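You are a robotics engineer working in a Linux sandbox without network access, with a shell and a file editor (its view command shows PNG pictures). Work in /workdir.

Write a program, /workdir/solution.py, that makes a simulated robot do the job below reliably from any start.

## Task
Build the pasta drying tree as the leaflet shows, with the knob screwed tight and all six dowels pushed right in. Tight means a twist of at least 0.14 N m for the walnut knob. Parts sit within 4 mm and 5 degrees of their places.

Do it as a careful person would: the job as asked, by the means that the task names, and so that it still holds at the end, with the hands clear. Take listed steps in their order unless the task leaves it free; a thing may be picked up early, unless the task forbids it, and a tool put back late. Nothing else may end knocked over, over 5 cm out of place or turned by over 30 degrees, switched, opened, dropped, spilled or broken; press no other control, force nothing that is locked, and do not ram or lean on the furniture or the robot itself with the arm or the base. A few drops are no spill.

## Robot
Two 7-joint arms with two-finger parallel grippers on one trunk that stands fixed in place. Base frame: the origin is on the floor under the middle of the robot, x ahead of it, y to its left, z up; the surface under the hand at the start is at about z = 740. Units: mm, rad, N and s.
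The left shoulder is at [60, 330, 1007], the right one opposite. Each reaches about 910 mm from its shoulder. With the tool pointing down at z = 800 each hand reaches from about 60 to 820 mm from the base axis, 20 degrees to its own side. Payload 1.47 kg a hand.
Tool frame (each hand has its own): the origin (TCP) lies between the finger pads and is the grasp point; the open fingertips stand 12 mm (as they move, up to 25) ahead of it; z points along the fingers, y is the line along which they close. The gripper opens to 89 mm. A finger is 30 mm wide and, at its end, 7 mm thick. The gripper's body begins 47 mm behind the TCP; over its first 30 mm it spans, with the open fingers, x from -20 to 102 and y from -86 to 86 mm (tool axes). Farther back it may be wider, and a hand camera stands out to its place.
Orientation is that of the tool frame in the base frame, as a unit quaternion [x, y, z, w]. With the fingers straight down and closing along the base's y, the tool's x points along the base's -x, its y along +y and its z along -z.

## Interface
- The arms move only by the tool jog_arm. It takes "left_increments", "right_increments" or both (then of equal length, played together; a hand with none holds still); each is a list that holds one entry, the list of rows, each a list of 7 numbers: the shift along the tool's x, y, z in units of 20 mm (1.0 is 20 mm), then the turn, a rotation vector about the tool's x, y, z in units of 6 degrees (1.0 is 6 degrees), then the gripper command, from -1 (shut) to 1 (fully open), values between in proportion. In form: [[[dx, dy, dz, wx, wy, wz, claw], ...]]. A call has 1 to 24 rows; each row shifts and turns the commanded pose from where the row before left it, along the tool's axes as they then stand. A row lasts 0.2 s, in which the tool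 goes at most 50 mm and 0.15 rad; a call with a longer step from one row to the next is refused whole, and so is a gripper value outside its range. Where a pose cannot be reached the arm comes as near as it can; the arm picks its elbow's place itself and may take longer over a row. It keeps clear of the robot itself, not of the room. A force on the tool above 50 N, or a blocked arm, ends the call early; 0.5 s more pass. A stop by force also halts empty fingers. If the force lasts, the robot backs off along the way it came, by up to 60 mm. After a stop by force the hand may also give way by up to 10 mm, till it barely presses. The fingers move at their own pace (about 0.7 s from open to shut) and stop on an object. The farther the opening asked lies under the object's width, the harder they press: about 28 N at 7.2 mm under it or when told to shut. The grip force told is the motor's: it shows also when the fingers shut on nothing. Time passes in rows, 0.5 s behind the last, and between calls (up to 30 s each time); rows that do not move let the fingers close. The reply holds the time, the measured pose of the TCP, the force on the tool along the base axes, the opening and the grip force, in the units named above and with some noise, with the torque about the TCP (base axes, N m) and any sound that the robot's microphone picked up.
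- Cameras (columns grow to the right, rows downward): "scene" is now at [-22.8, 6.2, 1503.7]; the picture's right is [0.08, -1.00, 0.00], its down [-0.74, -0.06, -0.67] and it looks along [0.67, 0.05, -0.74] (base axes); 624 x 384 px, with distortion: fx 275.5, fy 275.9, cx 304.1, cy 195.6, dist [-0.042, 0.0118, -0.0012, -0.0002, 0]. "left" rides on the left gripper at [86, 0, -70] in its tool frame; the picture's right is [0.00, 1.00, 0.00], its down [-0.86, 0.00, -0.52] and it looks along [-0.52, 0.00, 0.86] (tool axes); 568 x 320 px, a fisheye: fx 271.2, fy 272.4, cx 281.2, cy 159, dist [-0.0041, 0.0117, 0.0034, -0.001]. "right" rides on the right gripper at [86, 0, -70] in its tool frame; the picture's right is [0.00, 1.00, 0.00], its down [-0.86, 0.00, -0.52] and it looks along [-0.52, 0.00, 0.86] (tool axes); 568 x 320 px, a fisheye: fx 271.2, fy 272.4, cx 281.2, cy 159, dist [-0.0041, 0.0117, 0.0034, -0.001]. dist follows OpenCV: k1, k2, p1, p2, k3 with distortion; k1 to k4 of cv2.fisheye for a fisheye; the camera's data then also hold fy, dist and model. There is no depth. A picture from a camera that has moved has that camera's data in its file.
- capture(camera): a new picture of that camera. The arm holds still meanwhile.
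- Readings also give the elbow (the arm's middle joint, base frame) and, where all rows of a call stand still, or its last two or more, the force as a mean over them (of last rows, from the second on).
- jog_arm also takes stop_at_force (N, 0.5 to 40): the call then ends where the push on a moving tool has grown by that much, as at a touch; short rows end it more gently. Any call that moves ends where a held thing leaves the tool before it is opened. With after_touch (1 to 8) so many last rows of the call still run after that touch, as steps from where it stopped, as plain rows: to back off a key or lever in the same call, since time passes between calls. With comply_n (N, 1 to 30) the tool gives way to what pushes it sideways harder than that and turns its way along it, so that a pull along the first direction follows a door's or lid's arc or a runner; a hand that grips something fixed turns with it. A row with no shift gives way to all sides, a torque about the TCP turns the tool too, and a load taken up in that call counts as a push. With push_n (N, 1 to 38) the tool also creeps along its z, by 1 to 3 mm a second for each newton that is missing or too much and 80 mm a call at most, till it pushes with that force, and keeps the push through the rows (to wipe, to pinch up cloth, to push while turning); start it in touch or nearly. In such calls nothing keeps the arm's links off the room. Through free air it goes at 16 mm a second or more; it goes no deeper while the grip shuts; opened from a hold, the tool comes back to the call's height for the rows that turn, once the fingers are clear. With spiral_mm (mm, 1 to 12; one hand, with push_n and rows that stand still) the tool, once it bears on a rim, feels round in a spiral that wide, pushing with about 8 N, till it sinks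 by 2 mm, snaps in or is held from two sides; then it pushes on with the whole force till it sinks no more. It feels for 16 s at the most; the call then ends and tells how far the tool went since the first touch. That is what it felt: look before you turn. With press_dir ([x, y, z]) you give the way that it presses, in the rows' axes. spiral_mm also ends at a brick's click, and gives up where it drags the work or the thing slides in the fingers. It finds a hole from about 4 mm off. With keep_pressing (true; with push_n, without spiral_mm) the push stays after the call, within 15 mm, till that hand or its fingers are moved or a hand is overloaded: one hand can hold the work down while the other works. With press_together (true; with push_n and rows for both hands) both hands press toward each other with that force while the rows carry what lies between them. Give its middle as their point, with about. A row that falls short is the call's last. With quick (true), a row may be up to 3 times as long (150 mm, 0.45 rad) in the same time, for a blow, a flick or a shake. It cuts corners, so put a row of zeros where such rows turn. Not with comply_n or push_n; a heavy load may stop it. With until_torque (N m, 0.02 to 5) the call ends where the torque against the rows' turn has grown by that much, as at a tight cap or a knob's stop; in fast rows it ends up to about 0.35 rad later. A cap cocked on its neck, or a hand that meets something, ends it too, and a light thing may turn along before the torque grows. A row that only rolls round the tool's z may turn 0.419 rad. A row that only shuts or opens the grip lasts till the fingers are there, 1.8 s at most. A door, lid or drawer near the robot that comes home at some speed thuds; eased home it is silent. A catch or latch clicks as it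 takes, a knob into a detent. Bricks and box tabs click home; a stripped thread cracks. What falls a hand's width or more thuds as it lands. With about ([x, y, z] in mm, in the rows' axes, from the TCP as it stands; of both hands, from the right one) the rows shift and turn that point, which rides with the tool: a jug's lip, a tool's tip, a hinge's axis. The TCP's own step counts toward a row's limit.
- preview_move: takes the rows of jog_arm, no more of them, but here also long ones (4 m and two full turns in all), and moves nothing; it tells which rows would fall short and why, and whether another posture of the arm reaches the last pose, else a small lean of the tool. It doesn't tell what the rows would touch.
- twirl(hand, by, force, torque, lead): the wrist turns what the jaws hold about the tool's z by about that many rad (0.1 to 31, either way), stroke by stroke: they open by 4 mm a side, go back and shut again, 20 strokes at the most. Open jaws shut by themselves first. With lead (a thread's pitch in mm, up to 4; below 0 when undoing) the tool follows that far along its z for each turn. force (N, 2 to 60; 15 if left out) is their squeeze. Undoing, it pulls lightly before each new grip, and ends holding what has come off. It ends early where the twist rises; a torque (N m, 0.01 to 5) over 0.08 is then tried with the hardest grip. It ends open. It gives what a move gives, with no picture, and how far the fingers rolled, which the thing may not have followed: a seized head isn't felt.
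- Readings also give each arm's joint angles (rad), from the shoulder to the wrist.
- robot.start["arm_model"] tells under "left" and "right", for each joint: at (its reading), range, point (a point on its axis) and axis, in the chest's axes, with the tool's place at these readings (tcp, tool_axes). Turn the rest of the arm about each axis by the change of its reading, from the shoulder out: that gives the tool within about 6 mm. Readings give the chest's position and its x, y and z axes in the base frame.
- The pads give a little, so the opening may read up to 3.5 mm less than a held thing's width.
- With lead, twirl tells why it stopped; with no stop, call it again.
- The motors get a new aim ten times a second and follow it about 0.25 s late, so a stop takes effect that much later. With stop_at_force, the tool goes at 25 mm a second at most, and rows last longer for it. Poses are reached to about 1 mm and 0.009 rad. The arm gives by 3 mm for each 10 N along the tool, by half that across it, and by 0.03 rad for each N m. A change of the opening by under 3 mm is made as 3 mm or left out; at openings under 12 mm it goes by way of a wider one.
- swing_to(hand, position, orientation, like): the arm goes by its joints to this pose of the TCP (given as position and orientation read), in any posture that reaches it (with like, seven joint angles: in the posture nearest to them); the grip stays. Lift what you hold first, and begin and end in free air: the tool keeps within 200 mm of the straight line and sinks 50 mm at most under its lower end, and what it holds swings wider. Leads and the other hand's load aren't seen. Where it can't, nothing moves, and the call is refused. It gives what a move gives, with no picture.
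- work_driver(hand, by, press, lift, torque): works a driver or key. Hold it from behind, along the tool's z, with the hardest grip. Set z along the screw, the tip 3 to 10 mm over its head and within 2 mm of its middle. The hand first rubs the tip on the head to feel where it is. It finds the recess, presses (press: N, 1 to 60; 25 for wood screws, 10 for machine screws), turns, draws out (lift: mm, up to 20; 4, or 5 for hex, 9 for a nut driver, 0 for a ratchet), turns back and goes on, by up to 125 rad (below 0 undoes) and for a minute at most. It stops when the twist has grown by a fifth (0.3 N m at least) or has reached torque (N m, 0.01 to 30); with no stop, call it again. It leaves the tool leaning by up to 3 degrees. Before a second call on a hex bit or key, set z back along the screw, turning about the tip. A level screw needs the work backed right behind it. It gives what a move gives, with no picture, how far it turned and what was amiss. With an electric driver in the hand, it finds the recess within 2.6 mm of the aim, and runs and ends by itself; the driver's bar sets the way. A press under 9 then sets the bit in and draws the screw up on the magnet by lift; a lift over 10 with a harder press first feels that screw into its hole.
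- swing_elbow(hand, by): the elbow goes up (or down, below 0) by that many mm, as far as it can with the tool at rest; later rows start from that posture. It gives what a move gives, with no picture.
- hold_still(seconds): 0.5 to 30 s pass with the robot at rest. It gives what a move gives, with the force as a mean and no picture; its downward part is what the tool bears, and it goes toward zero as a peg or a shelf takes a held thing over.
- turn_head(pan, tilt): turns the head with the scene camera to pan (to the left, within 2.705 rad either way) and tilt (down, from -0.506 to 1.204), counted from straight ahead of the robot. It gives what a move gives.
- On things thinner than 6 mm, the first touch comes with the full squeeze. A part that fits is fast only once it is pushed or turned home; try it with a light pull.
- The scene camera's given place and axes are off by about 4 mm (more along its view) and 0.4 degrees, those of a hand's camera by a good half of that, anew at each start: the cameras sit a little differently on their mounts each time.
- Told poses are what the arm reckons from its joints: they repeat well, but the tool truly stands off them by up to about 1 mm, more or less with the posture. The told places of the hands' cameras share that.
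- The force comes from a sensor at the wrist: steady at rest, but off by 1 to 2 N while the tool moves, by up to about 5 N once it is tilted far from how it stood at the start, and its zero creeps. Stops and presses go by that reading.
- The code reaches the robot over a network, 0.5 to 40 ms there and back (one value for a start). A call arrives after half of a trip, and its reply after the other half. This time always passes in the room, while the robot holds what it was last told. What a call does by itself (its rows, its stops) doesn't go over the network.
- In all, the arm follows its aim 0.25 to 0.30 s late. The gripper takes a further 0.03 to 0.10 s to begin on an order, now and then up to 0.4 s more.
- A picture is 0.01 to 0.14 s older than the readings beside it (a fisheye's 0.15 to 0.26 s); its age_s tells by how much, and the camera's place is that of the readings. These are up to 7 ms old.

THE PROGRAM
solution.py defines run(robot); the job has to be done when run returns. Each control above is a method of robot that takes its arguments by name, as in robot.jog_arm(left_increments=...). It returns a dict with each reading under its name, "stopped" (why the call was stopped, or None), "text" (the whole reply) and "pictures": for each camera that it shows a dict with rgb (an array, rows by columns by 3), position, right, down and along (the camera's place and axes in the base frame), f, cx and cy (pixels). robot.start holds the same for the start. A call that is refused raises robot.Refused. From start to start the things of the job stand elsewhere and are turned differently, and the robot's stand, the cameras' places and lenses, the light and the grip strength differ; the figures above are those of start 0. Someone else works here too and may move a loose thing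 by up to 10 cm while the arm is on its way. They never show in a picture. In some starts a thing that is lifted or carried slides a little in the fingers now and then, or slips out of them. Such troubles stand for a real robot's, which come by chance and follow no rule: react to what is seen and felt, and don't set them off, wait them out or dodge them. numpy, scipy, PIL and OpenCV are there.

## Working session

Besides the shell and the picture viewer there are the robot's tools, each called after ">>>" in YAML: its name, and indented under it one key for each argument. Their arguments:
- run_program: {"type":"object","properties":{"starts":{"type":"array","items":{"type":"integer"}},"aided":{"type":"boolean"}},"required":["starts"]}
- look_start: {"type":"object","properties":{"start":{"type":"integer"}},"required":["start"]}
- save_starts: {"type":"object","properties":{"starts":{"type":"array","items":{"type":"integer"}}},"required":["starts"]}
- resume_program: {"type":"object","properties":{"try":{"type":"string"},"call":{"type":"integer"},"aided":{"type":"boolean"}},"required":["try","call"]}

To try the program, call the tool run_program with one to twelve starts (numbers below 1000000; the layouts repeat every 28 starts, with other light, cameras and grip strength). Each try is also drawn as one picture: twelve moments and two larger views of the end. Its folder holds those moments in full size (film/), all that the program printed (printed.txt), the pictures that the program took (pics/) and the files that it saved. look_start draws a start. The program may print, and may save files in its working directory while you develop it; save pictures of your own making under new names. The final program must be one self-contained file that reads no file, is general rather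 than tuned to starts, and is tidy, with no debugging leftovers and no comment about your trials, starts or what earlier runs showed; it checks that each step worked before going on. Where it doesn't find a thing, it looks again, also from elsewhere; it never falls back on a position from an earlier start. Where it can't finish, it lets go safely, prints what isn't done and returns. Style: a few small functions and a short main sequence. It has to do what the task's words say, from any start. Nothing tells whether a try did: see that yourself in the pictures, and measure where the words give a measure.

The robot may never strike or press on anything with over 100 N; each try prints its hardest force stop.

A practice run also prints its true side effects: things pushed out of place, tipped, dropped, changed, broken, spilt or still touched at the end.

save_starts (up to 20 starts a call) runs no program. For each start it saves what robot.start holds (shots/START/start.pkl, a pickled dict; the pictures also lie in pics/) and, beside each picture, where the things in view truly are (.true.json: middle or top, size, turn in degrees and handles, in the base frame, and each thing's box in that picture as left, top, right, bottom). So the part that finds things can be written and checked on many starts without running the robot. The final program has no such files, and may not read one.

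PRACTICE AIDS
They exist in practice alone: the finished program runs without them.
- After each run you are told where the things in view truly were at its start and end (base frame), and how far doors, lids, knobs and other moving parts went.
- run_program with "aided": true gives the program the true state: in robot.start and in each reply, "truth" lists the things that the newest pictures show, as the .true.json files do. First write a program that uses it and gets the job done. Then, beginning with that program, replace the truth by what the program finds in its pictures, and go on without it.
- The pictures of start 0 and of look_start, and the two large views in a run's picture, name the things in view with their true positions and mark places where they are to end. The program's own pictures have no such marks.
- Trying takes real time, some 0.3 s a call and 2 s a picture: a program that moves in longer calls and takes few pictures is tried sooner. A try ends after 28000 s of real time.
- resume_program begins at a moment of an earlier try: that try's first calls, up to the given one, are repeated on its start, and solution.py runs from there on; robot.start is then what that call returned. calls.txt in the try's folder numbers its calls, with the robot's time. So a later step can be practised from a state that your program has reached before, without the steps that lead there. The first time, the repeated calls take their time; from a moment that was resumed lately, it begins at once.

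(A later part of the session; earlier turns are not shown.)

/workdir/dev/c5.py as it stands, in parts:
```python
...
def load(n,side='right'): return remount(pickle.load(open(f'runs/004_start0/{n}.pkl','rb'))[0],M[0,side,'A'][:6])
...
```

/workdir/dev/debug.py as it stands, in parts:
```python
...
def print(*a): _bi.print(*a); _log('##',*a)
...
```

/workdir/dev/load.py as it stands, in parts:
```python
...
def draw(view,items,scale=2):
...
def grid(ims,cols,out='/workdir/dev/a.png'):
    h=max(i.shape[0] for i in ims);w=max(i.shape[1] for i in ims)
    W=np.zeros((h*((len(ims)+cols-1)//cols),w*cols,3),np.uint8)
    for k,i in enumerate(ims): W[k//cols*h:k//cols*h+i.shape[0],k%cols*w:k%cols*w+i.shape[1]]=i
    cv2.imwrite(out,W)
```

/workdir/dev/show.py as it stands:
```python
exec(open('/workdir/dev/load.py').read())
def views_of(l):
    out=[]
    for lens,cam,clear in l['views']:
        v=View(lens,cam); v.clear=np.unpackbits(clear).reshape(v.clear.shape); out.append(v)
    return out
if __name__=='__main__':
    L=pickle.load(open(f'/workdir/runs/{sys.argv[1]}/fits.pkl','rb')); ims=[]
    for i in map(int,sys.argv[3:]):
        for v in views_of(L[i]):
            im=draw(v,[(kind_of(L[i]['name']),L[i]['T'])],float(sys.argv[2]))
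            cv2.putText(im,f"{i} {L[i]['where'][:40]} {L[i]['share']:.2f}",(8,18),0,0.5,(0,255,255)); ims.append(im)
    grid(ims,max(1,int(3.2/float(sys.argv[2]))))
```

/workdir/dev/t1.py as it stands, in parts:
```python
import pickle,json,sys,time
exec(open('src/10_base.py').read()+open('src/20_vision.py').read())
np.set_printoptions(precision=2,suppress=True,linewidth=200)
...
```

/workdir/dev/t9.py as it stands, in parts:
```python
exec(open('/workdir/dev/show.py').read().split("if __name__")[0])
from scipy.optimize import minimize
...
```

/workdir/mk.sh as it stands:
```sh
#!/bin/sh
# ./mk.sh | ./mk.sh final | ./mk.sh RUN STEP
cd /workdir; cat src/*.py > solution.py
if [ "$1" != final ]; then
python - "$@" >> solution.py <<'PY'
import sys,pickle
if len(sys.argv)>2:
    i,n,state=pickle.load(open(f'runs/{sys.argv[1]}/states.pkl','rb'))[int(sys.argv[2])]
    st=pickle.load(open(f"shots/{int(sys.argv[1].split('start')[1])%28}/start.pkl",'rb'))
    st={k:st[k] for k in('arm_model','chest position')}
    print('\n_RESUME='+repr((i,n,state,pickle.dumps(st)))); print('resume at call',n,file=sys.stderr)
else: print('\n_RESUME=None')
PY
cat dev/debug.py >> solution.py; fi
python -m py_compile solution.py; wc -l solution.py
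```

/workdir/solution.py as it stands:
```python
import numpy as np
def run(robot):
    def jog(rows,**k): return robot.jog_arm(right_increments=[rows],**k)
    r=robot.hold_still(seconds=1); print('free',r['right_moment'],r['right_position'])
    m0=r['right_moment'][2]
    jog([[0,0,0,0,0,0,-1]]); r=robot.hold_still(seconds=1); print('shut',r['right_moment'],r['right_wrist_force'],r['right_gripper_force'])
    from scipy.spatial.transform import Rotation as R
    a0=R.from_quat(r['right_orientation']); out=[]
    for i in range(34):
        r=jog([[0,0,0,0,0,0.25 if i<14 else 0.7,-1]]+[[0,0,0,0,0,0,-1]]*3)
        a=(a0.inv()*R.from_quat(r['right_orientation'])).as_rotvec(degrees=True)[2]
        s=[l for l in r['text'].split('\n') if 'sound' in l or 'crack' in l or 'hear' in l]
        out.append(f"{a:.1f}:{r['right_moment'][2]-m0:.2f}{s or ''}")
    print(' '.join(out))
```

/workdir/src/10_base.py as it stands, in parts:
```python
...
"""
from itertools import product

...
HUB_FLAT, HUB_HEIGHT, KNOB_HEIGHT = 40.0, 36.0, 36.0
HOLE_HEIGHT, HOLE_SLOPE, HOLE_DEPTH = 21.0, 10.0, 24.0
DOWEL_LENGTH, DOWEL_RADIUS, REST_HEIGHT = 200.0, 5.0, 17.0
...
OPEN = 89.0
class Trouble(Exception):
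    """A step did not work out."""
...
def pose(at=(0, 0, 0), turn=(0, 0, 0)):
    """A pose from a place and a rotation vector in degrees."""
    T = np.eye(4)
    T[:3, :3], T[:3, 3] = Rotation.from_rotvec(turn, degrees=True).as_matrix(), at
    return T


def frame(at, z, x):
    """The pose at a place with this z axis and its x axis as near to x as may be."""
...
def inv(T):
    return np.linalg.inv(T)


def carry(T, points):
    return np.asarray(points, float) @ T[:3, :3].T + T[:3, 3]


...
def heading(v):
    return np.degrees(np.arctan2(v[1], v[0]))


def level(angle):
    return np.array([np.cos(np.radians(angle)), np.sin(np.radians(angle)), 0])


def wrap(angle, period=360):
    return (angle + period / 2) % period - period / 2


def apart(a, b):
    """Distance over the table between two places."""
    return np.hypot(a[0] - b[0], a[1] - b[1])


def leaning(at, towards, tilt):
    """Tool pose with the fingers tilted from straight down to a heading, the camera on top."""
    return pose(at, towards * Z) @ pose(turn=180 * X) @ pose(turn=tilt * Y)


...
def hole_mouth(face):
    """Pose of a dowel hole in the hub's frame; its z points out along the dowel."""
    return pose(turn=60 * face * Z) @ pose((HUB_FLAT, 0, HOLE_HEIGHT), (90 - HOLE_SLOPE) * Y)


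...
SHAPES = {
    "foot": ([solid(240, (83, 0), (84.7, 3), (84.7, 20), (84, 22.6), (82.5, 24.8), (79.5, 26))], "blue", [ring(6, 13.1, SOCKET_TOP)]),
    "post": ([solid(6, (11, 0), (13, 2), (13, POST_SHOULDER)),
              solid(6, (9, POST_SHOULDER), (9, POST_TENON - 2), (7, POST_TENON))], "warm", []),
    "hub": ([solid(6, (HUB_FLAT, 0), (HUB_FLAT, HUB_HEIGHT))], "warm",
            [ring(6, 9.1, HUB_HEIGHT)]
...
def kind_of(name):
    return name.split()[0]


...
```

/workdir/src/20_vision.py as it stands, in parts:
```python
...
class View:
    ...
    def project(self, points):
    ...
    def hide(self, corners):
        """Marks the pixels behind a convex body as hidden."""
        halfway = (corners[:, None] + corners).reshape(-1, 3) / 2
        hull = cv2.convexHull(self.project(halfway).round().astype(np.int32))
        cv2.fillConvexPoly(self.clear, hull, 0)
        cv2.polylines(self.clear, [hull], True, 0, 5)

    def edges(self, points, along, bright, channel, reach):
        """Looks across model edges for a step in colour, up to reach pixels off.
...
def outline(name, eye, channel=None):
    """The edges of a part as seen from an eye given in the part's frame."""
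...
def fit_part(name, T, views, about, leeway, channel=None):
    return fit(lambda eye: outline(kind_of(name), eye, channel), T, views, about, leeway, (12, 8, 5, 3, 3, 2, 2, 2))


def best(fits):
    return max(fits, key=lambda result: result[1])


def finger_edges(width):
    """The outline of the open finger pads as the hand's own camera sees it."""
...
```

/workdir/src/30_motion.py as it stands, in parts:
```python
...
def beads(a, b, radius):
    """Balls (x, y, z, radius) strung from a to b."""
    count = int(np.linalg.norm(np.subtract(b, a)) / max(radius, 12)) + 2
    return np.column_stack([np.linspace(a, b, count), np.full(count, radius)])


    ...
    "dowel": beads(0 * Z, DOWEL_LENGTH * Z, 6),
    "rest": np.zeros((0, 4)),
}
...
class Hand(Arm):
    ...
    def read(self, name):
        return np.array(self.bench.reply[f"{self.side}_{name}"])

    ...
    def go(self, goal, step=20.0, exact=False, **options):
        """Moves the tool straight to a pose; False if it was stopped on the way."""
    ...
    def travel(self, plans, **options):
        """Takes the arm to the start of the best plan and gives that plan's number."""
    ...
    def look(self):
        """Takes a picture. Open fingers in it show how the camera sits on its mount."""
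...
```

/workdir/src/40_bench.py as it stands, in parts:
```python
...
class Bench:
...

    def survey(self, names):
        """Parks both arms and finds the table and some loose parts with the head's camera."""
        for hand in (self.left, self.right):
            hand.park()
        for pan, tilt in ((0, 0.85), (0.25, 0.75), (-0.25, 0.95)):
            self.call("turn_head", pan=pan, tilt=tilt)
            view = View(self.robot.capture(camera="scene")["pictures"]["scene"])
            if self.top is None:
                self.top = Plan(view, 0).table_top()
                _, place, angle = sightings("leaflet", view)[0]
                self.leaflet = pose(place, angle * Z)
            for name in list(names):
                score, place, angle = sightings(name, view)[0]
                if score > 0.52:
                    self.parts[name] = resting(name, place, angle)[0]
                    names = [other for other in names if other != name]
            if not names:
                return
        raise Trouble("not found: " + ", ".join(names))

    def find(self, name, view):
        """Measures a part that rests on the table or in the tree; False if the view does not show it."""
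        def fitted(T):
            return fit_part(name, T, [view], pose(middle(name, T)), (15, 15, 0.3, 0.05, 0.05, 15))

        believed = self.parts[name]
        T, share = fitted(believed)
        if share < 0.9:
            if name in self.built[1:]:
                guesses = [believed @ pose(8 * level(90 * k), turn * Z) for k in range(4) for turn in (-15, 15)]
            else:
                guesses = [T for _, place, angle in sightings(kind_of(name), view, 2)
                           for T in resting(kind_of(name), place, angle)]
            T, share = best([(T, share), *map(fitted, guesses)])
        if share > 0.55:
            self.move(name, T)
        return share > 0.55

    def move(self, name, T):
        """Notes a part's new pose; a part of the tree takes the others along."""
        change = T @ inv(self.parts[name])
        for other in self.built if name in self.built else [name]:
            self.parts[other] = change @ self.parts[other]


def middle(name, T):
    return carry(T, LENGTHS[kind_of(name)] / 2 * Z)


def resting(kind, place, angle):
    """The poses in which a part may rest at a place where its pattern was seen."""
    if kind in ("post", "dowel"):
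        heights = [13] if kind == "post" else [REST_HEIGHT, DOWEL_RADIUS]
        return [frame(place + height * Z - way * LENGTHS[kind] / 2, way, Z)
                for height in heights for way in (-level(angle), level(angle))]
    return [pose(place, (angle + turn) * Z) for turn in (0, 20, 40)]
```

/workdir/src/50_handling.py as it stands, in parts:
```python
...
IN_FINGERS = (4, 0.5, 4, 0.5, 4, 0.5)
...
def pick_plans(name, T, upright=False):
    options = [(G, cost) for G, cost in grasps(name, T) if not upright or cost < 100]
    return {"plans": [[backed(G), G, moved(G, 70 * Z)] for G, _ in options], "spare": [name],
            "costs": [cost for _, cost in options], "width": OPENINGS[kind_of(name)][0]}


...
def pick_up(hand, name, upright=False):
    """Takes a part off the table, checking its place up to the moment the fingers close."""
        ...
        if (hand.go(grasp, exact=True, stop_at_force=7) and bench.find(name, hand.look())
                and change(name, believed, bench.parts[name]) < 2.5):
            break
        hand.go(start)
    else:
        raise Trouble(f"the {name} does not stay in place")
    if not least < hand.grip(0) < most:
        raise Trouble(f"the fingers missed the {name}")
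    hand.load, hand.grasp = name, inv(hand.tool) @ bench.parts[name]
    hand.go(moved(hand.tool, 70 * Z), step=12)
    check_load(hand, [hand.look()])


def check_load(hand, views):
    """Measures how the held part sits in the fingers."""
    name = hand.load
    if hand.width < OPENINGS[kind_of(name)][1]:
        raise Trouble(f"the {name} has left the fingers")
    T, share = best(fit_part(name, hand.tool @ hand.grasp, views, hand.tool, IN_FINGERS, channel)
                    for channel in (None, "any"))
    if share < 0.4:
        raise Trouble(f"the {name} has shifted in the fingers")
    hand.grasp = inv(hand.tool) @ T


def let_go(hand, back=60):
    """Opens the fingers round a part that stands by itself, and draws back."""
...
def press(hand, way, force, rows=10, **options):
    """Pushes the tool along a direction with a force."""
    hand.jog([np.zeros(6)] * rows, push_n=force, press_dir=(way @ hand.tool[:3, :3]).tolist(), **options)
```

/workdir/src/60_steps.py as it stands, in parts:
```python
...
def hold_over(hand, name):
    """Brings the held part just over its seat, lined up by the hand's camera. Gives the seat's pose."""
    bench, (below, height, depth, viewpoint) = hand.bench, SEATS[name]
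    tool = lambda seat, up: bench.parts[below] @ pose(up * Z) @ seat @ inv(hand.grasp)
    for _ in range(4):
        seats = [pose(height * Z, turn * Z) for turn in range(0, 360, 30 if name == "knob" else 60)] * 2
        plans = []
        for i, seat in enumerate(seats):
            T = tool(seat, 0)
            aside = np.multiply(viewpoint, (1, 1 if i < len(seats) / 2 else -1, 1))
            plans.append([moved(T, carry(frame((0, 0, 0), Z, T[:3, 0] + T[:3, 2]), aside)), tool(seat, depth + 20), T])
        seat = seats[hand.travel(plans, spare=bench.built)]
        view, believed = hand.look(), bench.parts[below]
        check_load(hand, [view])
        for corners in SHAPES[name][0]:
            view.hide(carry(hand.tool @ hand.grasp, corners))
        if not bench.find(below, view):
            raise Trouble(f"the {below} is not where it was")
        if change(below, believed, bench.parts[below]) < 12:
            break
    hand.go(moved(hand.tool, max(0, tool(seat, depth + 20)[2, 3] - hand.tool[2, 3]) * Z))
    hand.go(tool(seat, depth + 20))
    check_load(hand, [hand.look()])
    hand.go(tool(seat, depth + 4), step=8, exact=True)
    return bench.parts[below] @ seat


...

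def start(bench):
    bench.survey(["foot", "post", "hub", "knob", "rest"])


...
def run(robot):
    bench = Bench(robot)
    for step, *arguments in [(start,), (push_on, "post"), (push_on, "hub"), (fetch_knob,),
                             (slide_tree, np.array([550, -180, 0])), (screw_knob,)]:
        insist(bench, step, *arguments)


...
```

```bash
cd /workdir && python - <<'EOF'
def sub(f,a,b):
    s=open(f).read(); assert a in s,(f,a); open(f,'w').write(s.replace(a,b))
sub('src/40_bench.py','''        believed = self.parts[name]
        T, share = fitted(believed)
''','''        believed, view = self.parts[name], self.cleared(view, name)
        T, share = fitted(believed)
''')
sub('src/40_bench.py','''    def survey(self, names):''','''    def cleared(self, view, name):
        """A copy of the view in which held parts, and those built on top of this one, are hidden."""
        view = copy.deepcopy(view)
        above = self.built[self.built.index(name) + 1:] if name in self.built else []
        held = [(hand.load, hand.tool @ hand.grasp) for hand in (self.left, self.right) if hand.load]
        for other, T in held + [(other, self.parts[other]) for other in above]:
            for corners in SHAPES[kind_of(other)][0]:
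                view.hide(carry(T, corners))
        return view

    def survey(self, names):''')
sub('src/10_base.py','from itertools import product','import copy\nfrom itertools import product')
sub('src/60_steps.py','''        for corners in SHAPES[name][0]:
            view.hide(carry(hand.tool @ hand.grasp, corners))
''','')
sub('src/30_motion.py','''    "rest": np.zeros((0, 4)),''','''    "rest": np.vstack([beads((-100, v, REST_HEIGHT), (100, v, REST_HEIGHT), 6) for v in range(-100, 101, 40)]),''')
sub('src/50_handling.py','"spare": [name],','"spare": [name, "rest"],')
sub('src/50_handling.py','''    hand.load, hand.grasp = name, inv(hand.tool) @ bench.parts[name]
''','''    hand.load, hand.grasp = name, inv(hand.tool) @ bench.parts[name]
    if name == "dowel" and hand.grasp[2, 2] > 0:
        hand.grasp = hand.grasp @ pose(DOWEL_LENGTH * Z, 180 * X)
''')
s=open('src/60_steps.py').read()
a=s.index('def start(bench)')
s=s[:a]+'''def hold_hub(bench, face):
    """Takes the hub by its top edge and turns the tree till a hole faces the left arm."""
    hand, hub = bench.right, bench.parts["hub"]
    facing = heading(bench.left.shoulder - hub[:3, 3]) - 20
    turn = pose(turn=wrap(facing - heading(hub[:3, 0]) - 60 * face) * Z)
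    grips = [leaning((HUB_HEIGHT + 6) * Z, 60 * face + side, 0) for side in (30, -30)]
    if hand.width < OPEN - 2:
        hand.grip(OPEN)
    grip = grips[hand.travel([[hub @ G @ pose(-50 * Z), hub @ G, hub @ turn @ G] for G in grips], spare=bench.built)]
    if not bench.find("hub", hand.look()):
        raise Trouble("the hub is not where it was")
    hand.go(bench.parts["hub"] @ grip @ pose(-10 * Z), exact=True, stop_at_force=6)
    hand.go(bench.parts["hub"] @ grip, stop_at_force=6)
    hand.grip(0)
    hand.go(bench.parts["hub"] @ turn @ grip, step=12)
    bench.move("hub", hand.tool @ inv(grip))
    bench.find("hub", hand.look())


def take_dowel(bench, slot):
    rest = bench.parts["rest"]
    across = rest[:3, 1] * np.sign(rest[0, 1])
    bench.parts["dowel"] = resting("dowel", rest[:3, 3] + (40 * slot - 100) * across, heading(rest[:3, 0]))[0]
    pick_up(bench.left, "dowel")


def aim_dowel(bench, face):
    hand = bench.left
    tool = lambda roll, out: bench.parts["hub"] @ hole_mouth(face) @ pose(out * Z, roll * Z) @ inv(hand.grasp)
    rolls = [roll for roll in range(0, 360, 10) if abs(tool(roll, 0)[2, 1]) < 0.3 and tool(roll, 0)[2, 2] < -0.4]
    roll = rolls[hand.travel([[tool(roll, out) for out in (50, 8, -HOLE_DEPTH)] for roll in rolls], spare=bench.built,
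                             costs=[abs(tool(roll, 0)[2, 1]) for roll in rolls])]
    check_load(hand, [hand.look()])
    for out in (20, 7):
        hand.go(tool(roll, out), exact=True, stop_at_force=5)
        views = [hand.look(), bench.right.look()]
        for view in views:
            hub = bench.parts["hub"]
            T, share = fit_part("hub", hub, [bench.cleared(view, "hub")], view.camera, (1.5, 1.5, 1.5, 0.3, 0.3, 0.3))
            if share > 0.5:
                view.camera = hub @ inv(T) @ view.camera
        check_load(hand, views)
    hand.go(tool(roll, 4), exact=True, stop_at_force=5)


def push_dowel(bench, face):
    hand, mouth = bench.left, bench.parts["hub"] @ hole_mouth(face)
    for force in (10, 18, 26):
        press(hand, -mouth[:3, 2], force, **({"spiral_mm": 3} if force == 10 else {}))
        T = inv(mouth) @ hand.tool @ hand.grasp
        print("SEAT dowel", T[:3, 3], T[:3, 2] * 57)
    let_go(hand)
    bench.parts["dowel"] = mouth @ pose(-HOLE_DEPTH * Z)
    T, share = fit_part("dowel", bench.parts["dowel"], [hand.look()], mouth, (0.5, 0.5, 10, 3, 3, 0.1))


'''+s[a:]
s=s.replace('(screw_knob,)]:','(screw_knob,),\n (take_dowel, 0), (hold_hub, 0), (aim_dowel, 0)]:')
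open('src/60_steps.py','w').write(s)
EOF
./mk.sh 012_start2 5 && python - <<'EOF'
# make a state for step 6 out of step 5's
import sys; sys.argv=['x']
exec(open('/workdir/dev/load.py').read())
S=pickle.load(open('/workdir/runs/012_start2/states.pkl','rb')); d,hs=pickle.loads(S[5][2])
hub=pose((553.5,-162.8,1034),91.5*Z)
ch=hub@inv(d['parts']['hub'])
for n in d['built']: d['parts'][n]=ch@d['parts'][n]
d['parts']['knob']=hub@pose(36*Z); d['built'].append('knob'); hs[1]['load']=None; hs[1]['claw']=2*72/89-1
S[6]=(6,139,pickle.dumps((d,hs))); pickle.dump(S,open('/workdir/runs/012_start2/states.pkl','wb'))
EOF
./mk.sh 012_start2 6
```

```text
1062 solution.py
1062 solution.pyresume at call 125
resume at call 139
```

>>> resume_program:
  try: "012_start2"
  call: 139
  aided: true

```text
start 2: the program ran to its end; ended at 391 s after 25 calls; force stops 0; side effects: none; picture: runs/014_start2/film.png
truly, at the start (base frame, mm): marble foot middle [627.0, -56.0, 772.0], turned -87.0 degrees; beech post middle [610.0, -445.0, 753.0], turned 108.0 degrees; six-sided hub middle [760.0, -340.0, 758.0], turned 20.0 degrees; birch dowel middle [499.0, 172.0, 757.0], turned 11.0 degrees; birch dowel middle [538.0, 180.0, 757.0], turned 11.0 degrees; birch dowel middle [577.0, 187.0, 757.0], turned 11.0 degrees; birch dowel middle [618.0, 195.0, 757.0], turned -169.0 degrees; birch dowel middle [656.0, 202.0, 757.0], turned 11.0 degrees; birch dowel middle [695.0, 209.0, 757.0], turned 11.0 degrees; walnut knob middle [748.0, -191.0, 758.0], turned 55.0 degrees; dowel rest middle [598.0, 191.0, 748.0], turned -79.0 degrees
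truly, at the end (base frame, mm): marble foot middle [554.0, -163.0, 772.0], turned -89.0 degrees; beech post middle [554.0, -163.0, 922.0], turned -29.0 degrees; six-sided hub middle [554.0, -163.0, 1052.0], turned 92.0 degrees; birch dowel middle [499.0, 172.0, 757.0], turned 11.0 degrees; birch dowel middle [538.0, 180.0, 757.0], turned 11.0 degrees; birch dowel middle [577.0, 187.0, 757.0], turned 11.0 degrees; birch dowel middle [618.0, 195.0, 757.0], turned -169.0 degrees; birch dowel middle [656.0, 202.0, 757.0], turned 11.0 degrees; birch dowel middle [695.0, 209.0, 757.0], turned 11.0 degrees; walnut knob middle [554.0, -163.0, 1088.0], turned 31.0 degrees; dowel rest middle [598.0, 191.0, 748.0], turned -79.0 degrees; small pasta board middle [980.0, 355.0, 748.0], turned -85.0 degrees
Traceback (most recent call last):
  File "solution.py", line 1060, in run
    try: _run(_Robot(robot))
         ~~~~^^^^^^^^^^^^^^^
  File "solution.py", line 990, in run
    insist(bench, step, *arguments)
    ~~~~~~^^^^^^^^^^^^^^^^^^^^^^^^^
  File "solution.py", line 1055, in insist
    return _insist(bench,step,*a,**k)
  File "solution.py", line 994, in insist
    step(bench, *arguments)
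    ~~~~^^^^^^^^^^^^^^^^^^^
  File "solution.py", line 943, in take_dowel
    pick_up(bench.left, "dowel")
    ~~~~~~~^^^^^^^^^^^^^^^^^^^^^
  File "solution.py", line 799, in pick_up
    raise Trouble(f"the {name} does not stay in place")
<run_path>.Trouble: the dowel does not stay in place
```

```bash
cd /workdir && W=170 dev/lg 014_start2 139 150 | grep -v "^  " | head -40; python dev/show.py 014_start2 1.6 0 1 2 3 9 10
```

```text
139 == STEP 6 take_dowel 0
140 t360 jog_arm l grip<pick_up<take_dowel  [ 330.1  619.9 1079.8] F [-0.2  0.3  0. ] M [-0.04, -0.01, -0.03] w 88.7  
147    FIT 0 dowel find<pick_up<take_dowel share 0.68 mid [498.4 171.1 757. ] moved [ 4.4  3.5 -0. ] [0.  0.  0.6]
147    FIT 1 dowel find<pick_up<take_dowel share 0.66 mid [693.4 207.7 757. ] moved [-9.1  2.7 -0. ] [0.  0.  0.6]
147    FIT 2 dowel find<pick_up<take_dowel share 0.67 mid [693.4 207.6 757. ] moved [-9.1  2.6 -0. ] [0.  0.  0.6]
147    FIT 3 dowel find<pick_up<take_dowel share 0.66 mid [705.3 210.1 745. ] moved [2.8 5.1 0. ] [-0.  -0.   0.6]
147    FIT 4 dowel find<pick_up<take_dowel share 0.30 mid [707.  201.2 745. ] moved [ 4.5 -3.8  0. ] [-0.  -0.   0.7]
147    FIT 5 dowel find<pick_up<take_dowel share 0.72 mid [537.5 178.3 757. ] moved [-2.5  3.3 -0. ] [ 0.   0.  -1.3]
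147    FIT 6 dowel find<pick_up<take_dowel share 0.71 mid [537.5 178.3 757. ] moved [-2.5  3.3 -0. ] [ 0.   0.  -1.3]
147    FIT 7 dowel find<pick_up<take_dowel share 0.68 mid [540.  179.4 745. ] moved [0.  4.4 0. ] [-0.  -0.  -1.3]
147    FIT 8 dowel find<pick_up<take_dowel share 0.25 mid [541.9 169.4 745. ] moved [ 1.9 -5.6  0. ] [-0.  -0.  -1.4]
150    FIT 9 dowel find<pick_up<take_dowel share 0.56 mid [537.3 178.5 756.9] moved [-0.3  0.2 -0. ] [ 0.   0.  -0.1]
150    FIT 10 dowel find<pick_up<take_dowel share 0.54 mid [537.3 178.5 757. ] moved [-0.2  1.  -0. ] [ 0.   0.  -1.4]
150    FIT 11 dowel find<pick_up<take_dowel share 0.57 mid [537.3 178.5 757. ] moved [-0.2  1.  -0. ] [ 0.   0.  -1.4]
150    FIT 12 dowel find<pick_up<take_dowel share 0.15 mid [537.2 179.2 745. ] moved [-0.3  1.7  0. ] [-0.  -0.  -1.4]
150    FIT 13 dowel find<pick_up<take_dowel share 0.12 mid [537.2 179.2 745. ] moved [-0.3  1.7  0. ] [ 0.  -0.  -1.4]
150    FIT 14 dowel find<pick_up<take_dowel share 0.76 mid [576.5 184.6 757. ] moved [-1.   2.1 -0. ] [0.  0.  0.6]
150    FIT 15 dowel find<pick_up<take_dowel share 0.77 mid [576.5 184.5 757. ] moved [-1.  2. -0.] [0.  0.  0.6]
150    FIT 16 dowel find<pick_up<take_dowel share 0.75 mid [578.9 185.6 745. ] moved [1.4 3.1 0. ] [ 0.  -0.   0.6]
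150    FIT 17 dowel find<pick_up<take_dowel share 0.75 mid [578.9 185.5 745. ] moved [1.4 3.  0. ] [-0.  -0.   0.6]
<run_path>.Trouble: the dowel does not stay in place
```

View /workdir/dev/a.png

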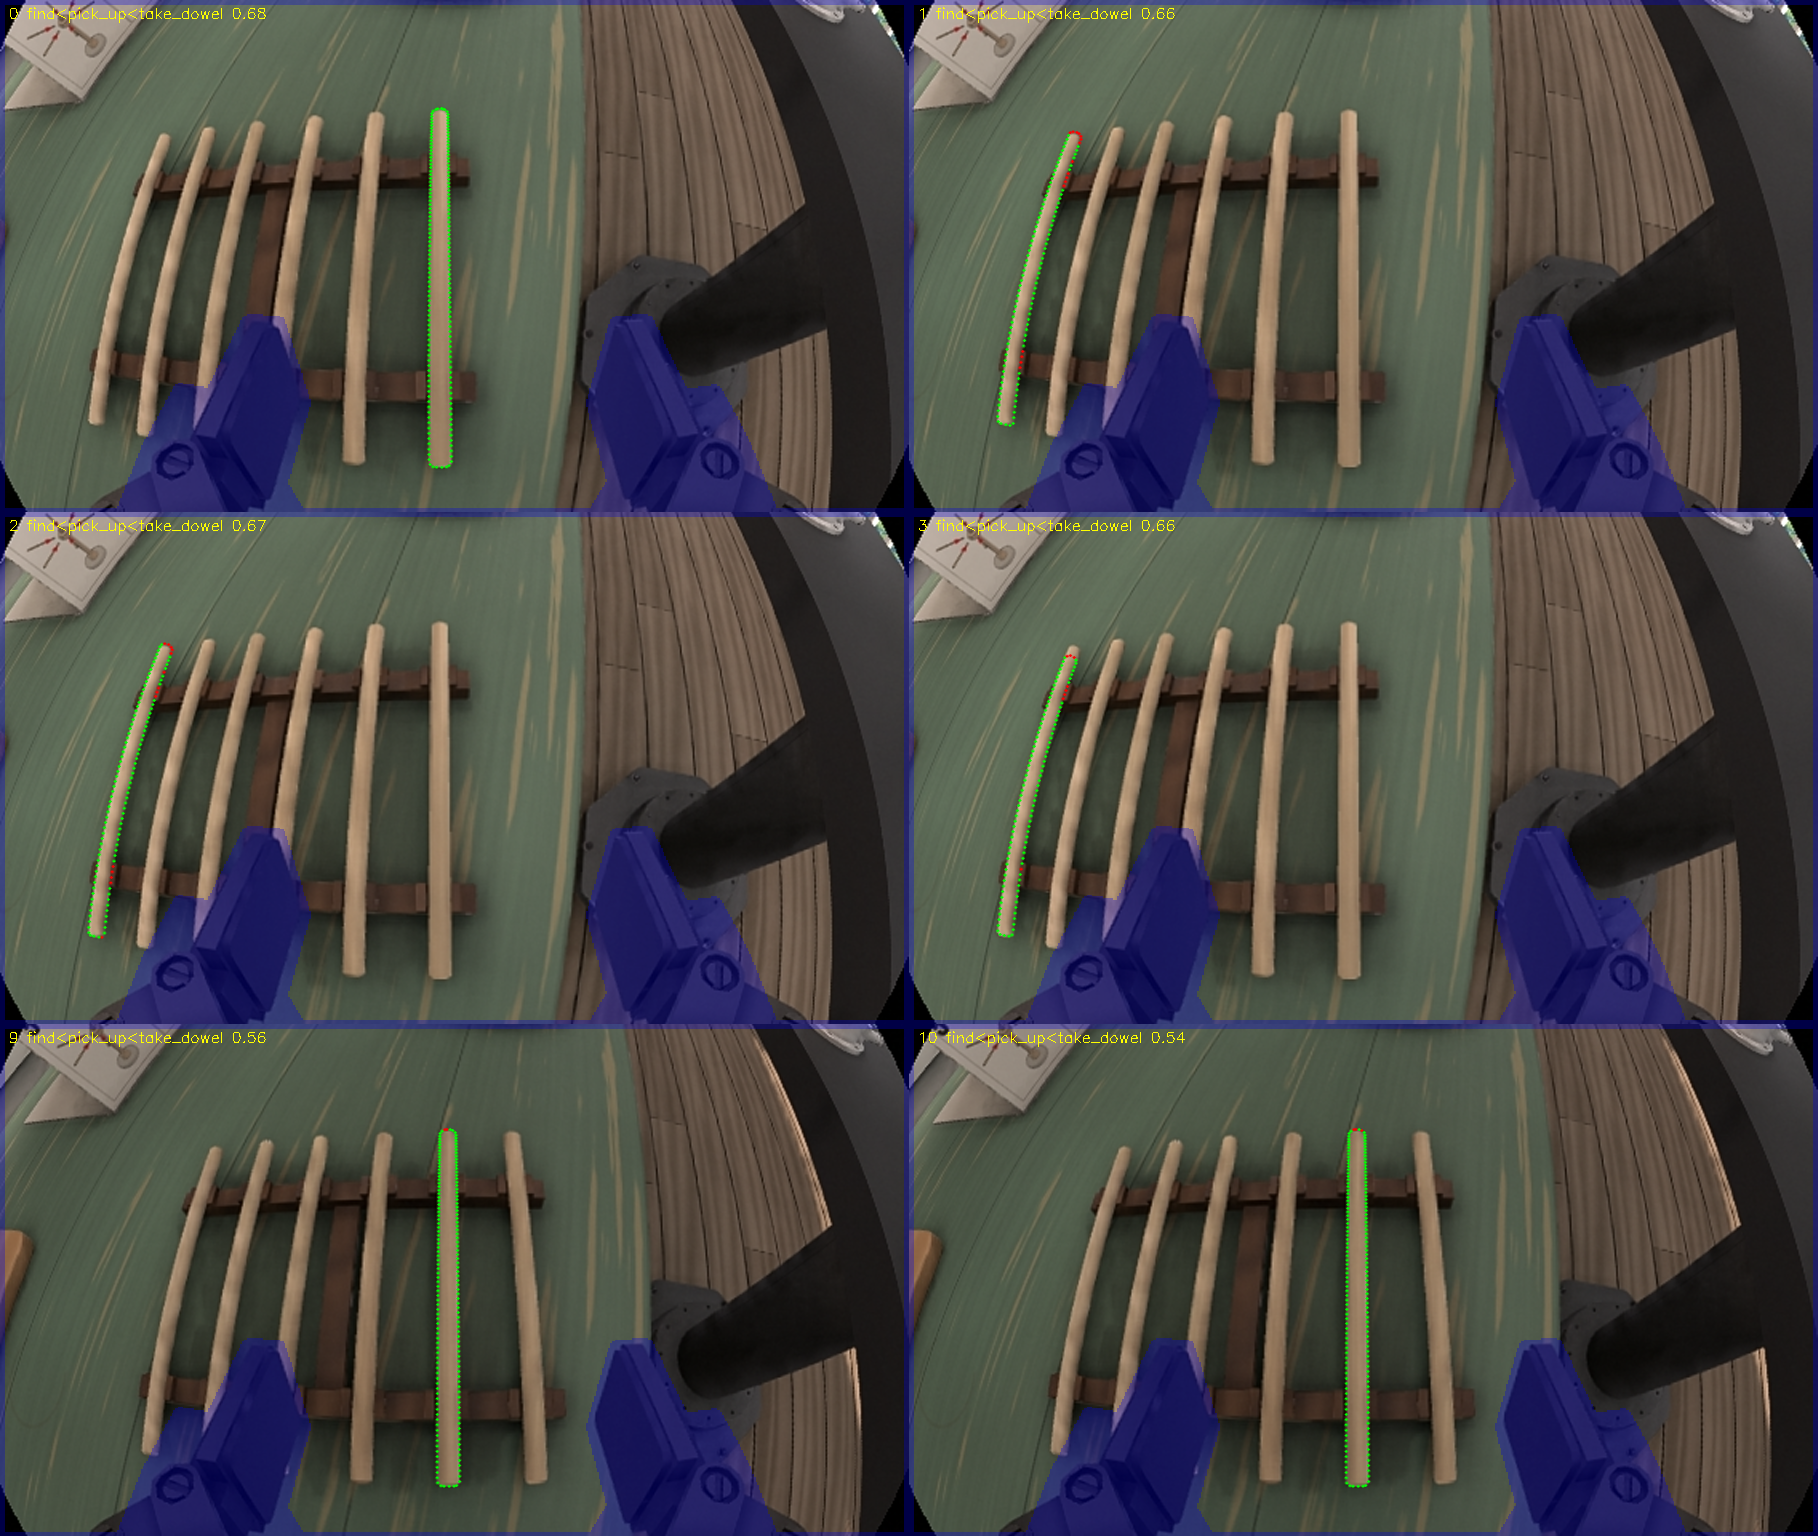

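```bash
cd /workdir && cat > dev/t10.py <<'EOF'
exec(open('/workdir/dev/show.py').read().split("if __name__")[0])
L=pickle.load(open(f'runs/014_start2/fits.pkl','rb')); ims=[]
for i in (0,9):
    l=L[i]; v=views_of(l)[0]; T=l['T']
    for (pt,a,b),ch in outline('dowel',carry(inv(T),v.camera[:3,3])):
        f,nn,iv,g=v.edges(carry(T,pt),a@T[:3,:3].T,b@T[:3,:3].T,ch,2)
        m=((v.project(carry(T,pt))-f)*nn).sum(1); e=np.abs(a[:,2])<0.95
        print(np.column_stack([pt[e,2],m[e]]).T, 'sides',m[~e].mean(),m[~e].std())
    for z in (0,200):
        u,w=(v.project(carry(T,z*Z))*14).astype(int)
        ims.append(draw(v,[('dowel',T)],14)[w-200:w+200,u-200:u+200])
grid(ims,4)
EOF
python dev/t10.py
```

```text
[[198.5  198.5    0.42   0.     0.     0.     0.     1.04 198.5  198.5  198.5  199.98 200.   198.53]
 [ -0.9   -0.71  -0.18   0.01   0.01   0.    -0.12  -0.4   -0.26  -0.69  -0.87  -0.88  -0.97  -0.93]] sides 0.024682322962817645 0.176635247645816
[[198.5  198.5    0.14   0.     0.     0.     0.     1.33 198.5  198.5  198.83 200.   199.68]
 [ -0.99  -0.9   -0.19   0.01  -0.02   0.07  -0.11  -0.13  -0.59  -0.89  -1.03  -1.07  -0.97]] sides -0.03650814454883271 0.18411527638322528
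```

View /workdir/dev/a.png

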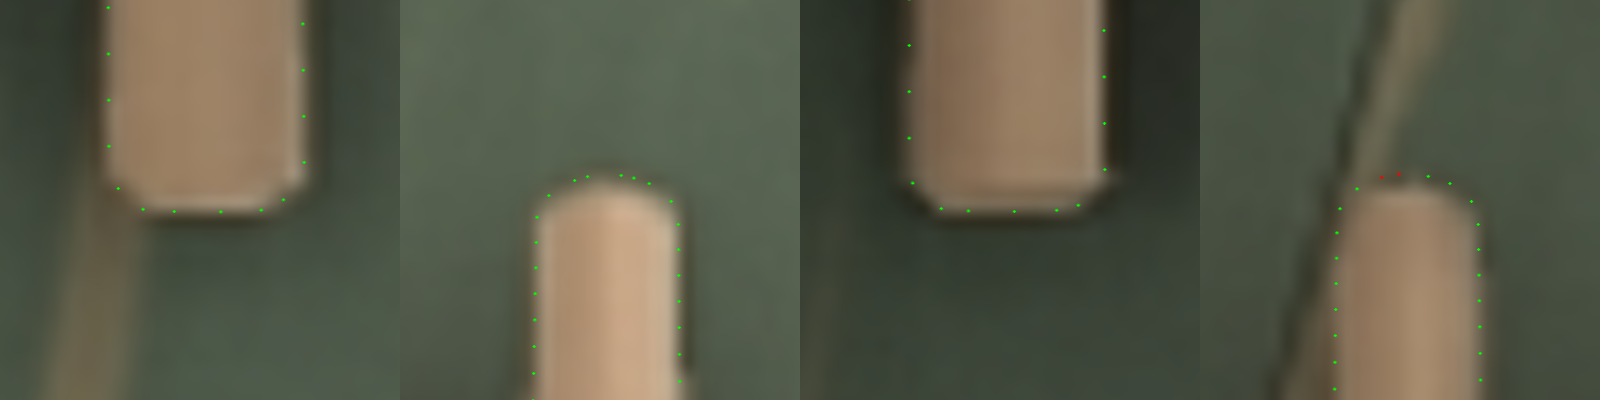

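```bash
cd /workdir && python - <<'EOF'
def sub(f,a,b):
    s=open(f).read(); assert a in s,(f,a); open(f,'w').write(s.replace(a,b))
sub('src/40_bench.py','''            return fit_part(name, T, [view], pose(middle(name, T)), (15, 15, 0.3, 0.05, 0.05, 15))
''','''            rise = 1.5 if name == "dowel" else 0.3
            return fit_part(name, T, [view], pose(middle(name, T)), (15, 15, rise, 0.05, 0.05, 15))

        def merit(result):
            return result[1] - min(0.25, apart(middle(name, result[0]), middle(name, believed)) / 150)
''')
sub('src/40_bench.py','best([(T, share), *map(fitted, guesses)])','max([(T, share), *map(fitted, guesses)], key=merit)')
sub('src/20_vision.py','''def best(fits):
    return max(fits, key=lambda result: result[1])


''','')
sub('src/50_handling.py','''best(fit_part(name, hand.tool @ hand.grasp, views, hand.tool, IN_FINGERS, channel)
                    for channel in (None, "any"))''','''max((fit_part(name, hand.tool @ hand.grasp, views, hand.tool, IN_FINGERS, channel)
                    for channel in (None, "any")), key=lambda result: result[1])''')
sub('src/40_bench.py','''    if kind in ("post", "dowel"):
        heights = [13] if kind == "post" else [REST_HEIGHT, DOWEL_RADIUS]
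        return [frame(place + height * Z - way * LENGTHS[kind] / 2, way, Z)
                for height in heights for way in (-level(angle), level(angle))]
''','''    lying = {"post": [(13, -1), (13, 1)], "dowel": [(REST_HEIGHT, -1), (DOWEL_RADIUS, -1)]}
    if kind in lying:
        return [frame(place + height * Z, way * level(angle), Z) @ pose(-LENGTHS[kind] / 2 * Z)
                for height, way in lying[kind]]
''')
EOF
./mk.sh 012_start2 6
```

```text
1062 solution.pyresume at call 139
```

>>> resume_program:
  try: "012_start2"
  call: 139
  aided: true

```text
start 2: the program ran to its end; ended at 406 s after 40 calls; force stops 0; side effects: tree hub is still touched; tree arm1 is still touched; picture: runs/015_start2/film.png
truly, at the start (base frame, mm): marble foot middle [627.0, -56.0, 772.0], turned -87.0 degrees; beech post middle [610.0, -445.0, 753.0], turned 108.0 degrees; six-sided hub middle [760.0, -340.0, 758.0], turned 20.0 degrees; birch dowel middle [499.0, 172.0, 757.0], turned 11.0 degrees; birch dowel middle [538.0, 180.0, 757.0], turned 11.0 degrees; birch dowel middle [577.0, 187.0, 757.0], turned 11.0 degrees; birch dowel middle [618.0, 195.0, 757.0], turned -169.0 degrees; birch dowel middle [656.0, 202.0, 757.0], turned 11.0 degrees; birch dowel middle [695.0, 209.0, 757.0], turned 11.0 degrees; walnut knob middle [748.0, -191.0, 758.0], turned 55.0 degrees; dowel rest middle [598.0, 191.0, 748.0], turned -79.0 degrees
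truly, at the end (base frame, mm): marble foot middle [555.0, -163.0, 772.0], turned -74.0 degrees; beech post middle [554.0, -163.0, 922.0], turned -11.0 degrees; six-sided hub middle [554.0, -163.0, 1052.0], turned 112.0 degrees; birch dowel middle [500.0, -31.0, 1073.0], turned 72.0 degrees; birch dowel middle [538.0, 180.0, 757.0], turned 11.0 degrees; birch dowel middle [577.0, 187.0, 757.0], turned 11.0 degrees; birch dowel middle [618.0, 195.0, 757.0], turned -169.0 degrees; birch dowel middle [656.0, 202.0, 757.0], turned 11.0 degrees; birch dowel middle [695.0, 209.0, 757.0], turned 11.0 degrees; walnut knob middle [554.0, -163.0, 1088.0], turned 49.0 degrees; dowel rest middle [598.0, 191.0, 748.0], turned -79.0 degrees
```

```bash
cd /workdir && W=190 dev/lg 015_start2 139 | grep -v "^  "; grep truth runs/015_start2/log.txt | tail -2 | cut -c1-200
```

```text
139 == STEP 6 take_dowel 0
140 t360 jog_arm l grip<pick_up<take_dowel  [ 330.1  619.9 1079.8] F [-0.1  0.4  0. ] M [-0.05, 0.0, -0.03] w 88.7  
147    FIT 0 dowel find<pick_up<take_dowel share 1.00 mid [498.2 171.4 756.1] moved [ 4.2  3.8 -0.9] [0.  0.  0.7]
148 t370 jog_arm l grip<pick_up<take_dowel  [480.5 245.9 848.6] F [-0.3  0.3  0. ] M [-0.02, -0.01, 0.03] w 30.0  
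150 t372 jog_arm l go<pick_up<take_dowel  [488.3 220.1 803.3] F [-0.2  0.2  0.1] M [0.0, 0.0, 0.03] w 30.0  
151 t375 jog_arm l go<pick_up<take_dowel {'stop_at_force': 7} [493.1 201.4 771.4] F [-0.1  0.1 -0.1] M [0.0, 0.01, 0.01] w 30.0  
152    FIT 1 dowel find<pick_up<take_dowel share 0.99 mid [497.9 171.7 756.1] moved [-0.3  0.3  0. ] [-0. -0. -0.]
153 t376 jog_arm l grip<pick_up<take_dowel  [493.1 201.4 771.4] F [-0.2  0.3  0.1] M [-0.01, 0.0, 0.03] w 10.1  
155 t379 jog_arm l go<pick_up<take_dowel  [492.8 201.  841.3] F [-0.1  0.2 -0.2] M [-0.02, 0.0, 0.01] w 10.1  
156    FIT 2 dowel check_load<pick_up<take_dowel share 0.98 mid [498.3 171.5 826.6] moved [ 0.6 -0.7 -0.4] [ 0.2 -0.3  0.1]
156    FIT 3 dowel check_load<pick_up<take_dowel share 0.99 mid [498.4 171.3 826.4] moved [ 0.6 -0.7 -0.1] [ 0.2 -0.3  0.1]
156 == STEP 7 hold_hub 0
157 t380 jog_arm r grip<hold_hub  [ 542.7 -161.7 1206.4] F [-0.7  0.1 -0.1] M [-0.01, -0.11, -0.01] w 88.7  
161    FIT 4 hub find<hold_hub share 0.71 mid [ 553.5 -163.5 1051.7] moved [ 0.  -0.7 -0.3] [-0.   0.   0.2]
161    FIT 5 hub find<hold_hub share 0.72 mid [ 553.5 -163.5 1051.7] moved [ 0.2 -8.7 -0.3] [-0.   0.  15.2]
161    FIT 6 hub find<hold_hub share 0.72 mid [ 553.5 -163.5 1051.7] moved [ 0.2 -8.7 -0.3] [ -0.    0.  -14.7]
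161    FIT 7 hub find<hold_hub share 0.71 mid [ 553.5 -163.5 1051.7] moved [ 8.  -0.5 -0.3] [-0.   0.  15.2]
161    FIT 8 hub find<hold_hub share 0.73 mid [ 553.5 -163.5 1051.7] moved [ 8.  -0.5 -0.3] [ -0.    0.  -14.6]
161    FIT 9 hub find<hold_hub share 0.71 mid [ 553.5 -163.5 1051.7] moved [-0.2  7.3 -0.3] [-0.   0.  15.3]
161    FIT 10 hub find<hold_hub share 0.72 mid [ 553.5 -163.5 1051.7] moved [-0.2  7.3 -0.3] [ -0.    0.  -14.7]
161    FIT 11 hub find<hold_hub share 0.71 mid [ 553.5 -163.5 1051.7] moved [-8.  -0.9 -0.3] [-0.   0.  15.2]
161    FIT 12 hub find<hold_hub share 0.72 mid [ 553.5 -163.5 1051.7] moved [-8.  -0.9 -0.3] [ -0.   -0.  -14.8]
162 t387 jog_arm r go<hold_hub {'stop_at_force': 6} [ 554.  -163.3 1085.4] F [-0.3 -0.1  0.1] M [0.02, -0.05, -0.01] w 88.7  
163 t388 jog_arm r go<hold_hub {'stop_at_force': 6} [ 553.  -163.5 1075.7] F [-0.3  0.3  0. ] M [-0.05, -0.05, -0.01] w 88.7  
164 t390 jog_arm r grip<hold_hub  [ 553.1 -163.5 1075.6] F [-0.3  0.3  0. ] M [-0.03, -0.08, -0.01] w 80.0  
166 t394 jog_arm r go<hold_hub  [ 554.5 -163.8 1074.8] F [0.2 0.6 0.4] M [0.04, -0.07, -0.62] w 81.1  
167    FIT 13 hub find<hold_hub share 0.75 mid [ 554.6 -163.6 1051. ] moved [0.  0.1 0.2] [-0.   0.  -2.2]
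167    FIT 14 hub find<hold_hub share 0.76 mid [ 554.6 -163.6 1051. ] moved [ 3.3 -7.2  0.2] [-0.   0.  12.8]
167    FIT 15 hub find<hold_hub share 0.11 mid [ 555.2 -155.9 1050.8] moved [4.  0.5 0. ] [0.  0.  7.3]
167    FIT 16 hub find<hold_hub share 0.76 mid [ 554.6 -163.6 1051. ] moved [7.3 3.4 0.2] [-0.   0.  12.8]
167    FIT 17 hub find<hold_hub share 0.12 mid [ 551.4 -164.5 1050.8] moved [ 4.2  2.5 -0. ] [ 0.  -0.  -0.8]
167    FIT 18 hub find<hold_hub share 0.12 mid [ 557.6 -166.7 1050.8] moved [-0.3  4.3 -0. ] [ 0.  -0.   1.6]
167    FIT 19 hub find<hold_hub share 0.10 mid [ 559.8 -171.5 1050.8] moved [ 1.9 -0.6 -0. ] [-0.   0.  -0.1]
167    FIT 20 hub find<hold_hub share 0.15 mid [ 558.7 -165.3 1050.8] moved [-3.1 -4.9  0. ] [ 0.   0.  -4.8]
167    FIT 21 hub find<hold_hub share 0.08 mid [ 561.8 -159.2 1050.8] moved [0.  1.1 0. ] [-0.  -0.  -9.6]
167 == STEP 8 aim_dowel 0
172    FIT 22 dowel check_load<aim_dowel share 0.78 mid [ 483.7    9.4 1080.2] moved [ 0.  -0.1  0.8] [ 0.1 -0.1 -0. ]
172    FIT 23 dowel check_load<aim_dowel share 0.97 mid [ 483.7    9.4 1079.9] moved [-0.2 -0.1  1. ] [ 0.1  0.  -0. ]
173 t402 jog_arm l go<aim_dowel {'stop_at_force': 5} [ 484.3    8.4 1096.2] F [-0.4 -0.1  0.1] M [0.03, -0.01, 0.04] w 10.1  
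175    FIT 24 hub aim_dowel share 0.58 mid [ 555.2 -163.4 1051.3] moved [-0.4 -0.  -0.2] [ 0.  -0.1 -0.1]
175    FIT 25 hub aim_dowel share 0.77 mid [ 554.7 -163.7 1051.4] moved [-0.1 -0.3 -0.2] [-0.3  0.1 -0.1]
175    FIT 26 dowel check_load<aim_dowel share 0.80 mid [ 494.5  -17.6 1076.8] moved [ 0.8  0.4 -0.8] [-0.2  0.1 -0.1]
175    FIT 27 dowel check_load<aim_dowel share 0.80 mid [ 494.5  -17.6 1076.8] moved [ 0.8  0.4 -0.8] [-0.1  0.1 -0. ]
176 t404 jog_arm l go<aim_dowel {'stop_at_force': 5} [ 488.9   -3.9 1092.4] F [-0.1  0.2 -0.2] M [-0.03, 0.0, 0.01] w 10.1  
178    FIT 28 hub aim_dowel share 0.61 mid [ 555.2 -163.4 1051.3] moved [-0.4 -0.  -0.3] [ 0.  -0.  -0.1]
178    FIT 29 hub aim_dowel share 0.80 mid [ 554.7 -163.7 1051.4] moved [-0.1 -0.2 -0.3] [-0.2  0.1 -0.1]
178    FIT 30 dowel check_load<aim_dowel share 0.72 mid [ 498.8  -29.  1072.6] moved [-0.7  0.1 -0.4] [ 0.   0.2 -0.1]
178    FIT 31 dowel check_load<aim_dowel share 0.89 mid [ 498.8  -29.1 1072.6] moved [-0.6 -0.  -0.4] [ 0.   0.1 -0. ]
179 t406 jog_arm l go<aim_dowel {'stop_at_force': 5} [ 490.    -6.3 1092.3] F [-0.2  0.3  0. ] M [-0.02, -0.01, 0.01] w 10.1  
177    truth left foot [555, -163, 772] -74/0; post [554, -163, 922] -11/0; hub [554, -163, 1052] 112/0; dowel [499, -29, 1073] 72/100; dowel [538, 180, 757] 11/90; dowel [577, 187, 757] 11/90; dowel 
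178    truth right foot [555, -163, 772] -74/0; post [554, -163, 922] -11/0; hub [554, -163, 1052] 112/0; dowel [499, -29, 1073] 72/100; dowel [538, 180, 757] 11/90; dowel [577, 187, 757] 11/90; dowel
```

```bash
cd /workdir && python dev/show.py 015_start2 1.6 4 13 28 29 31
```

```text
(no output)
```

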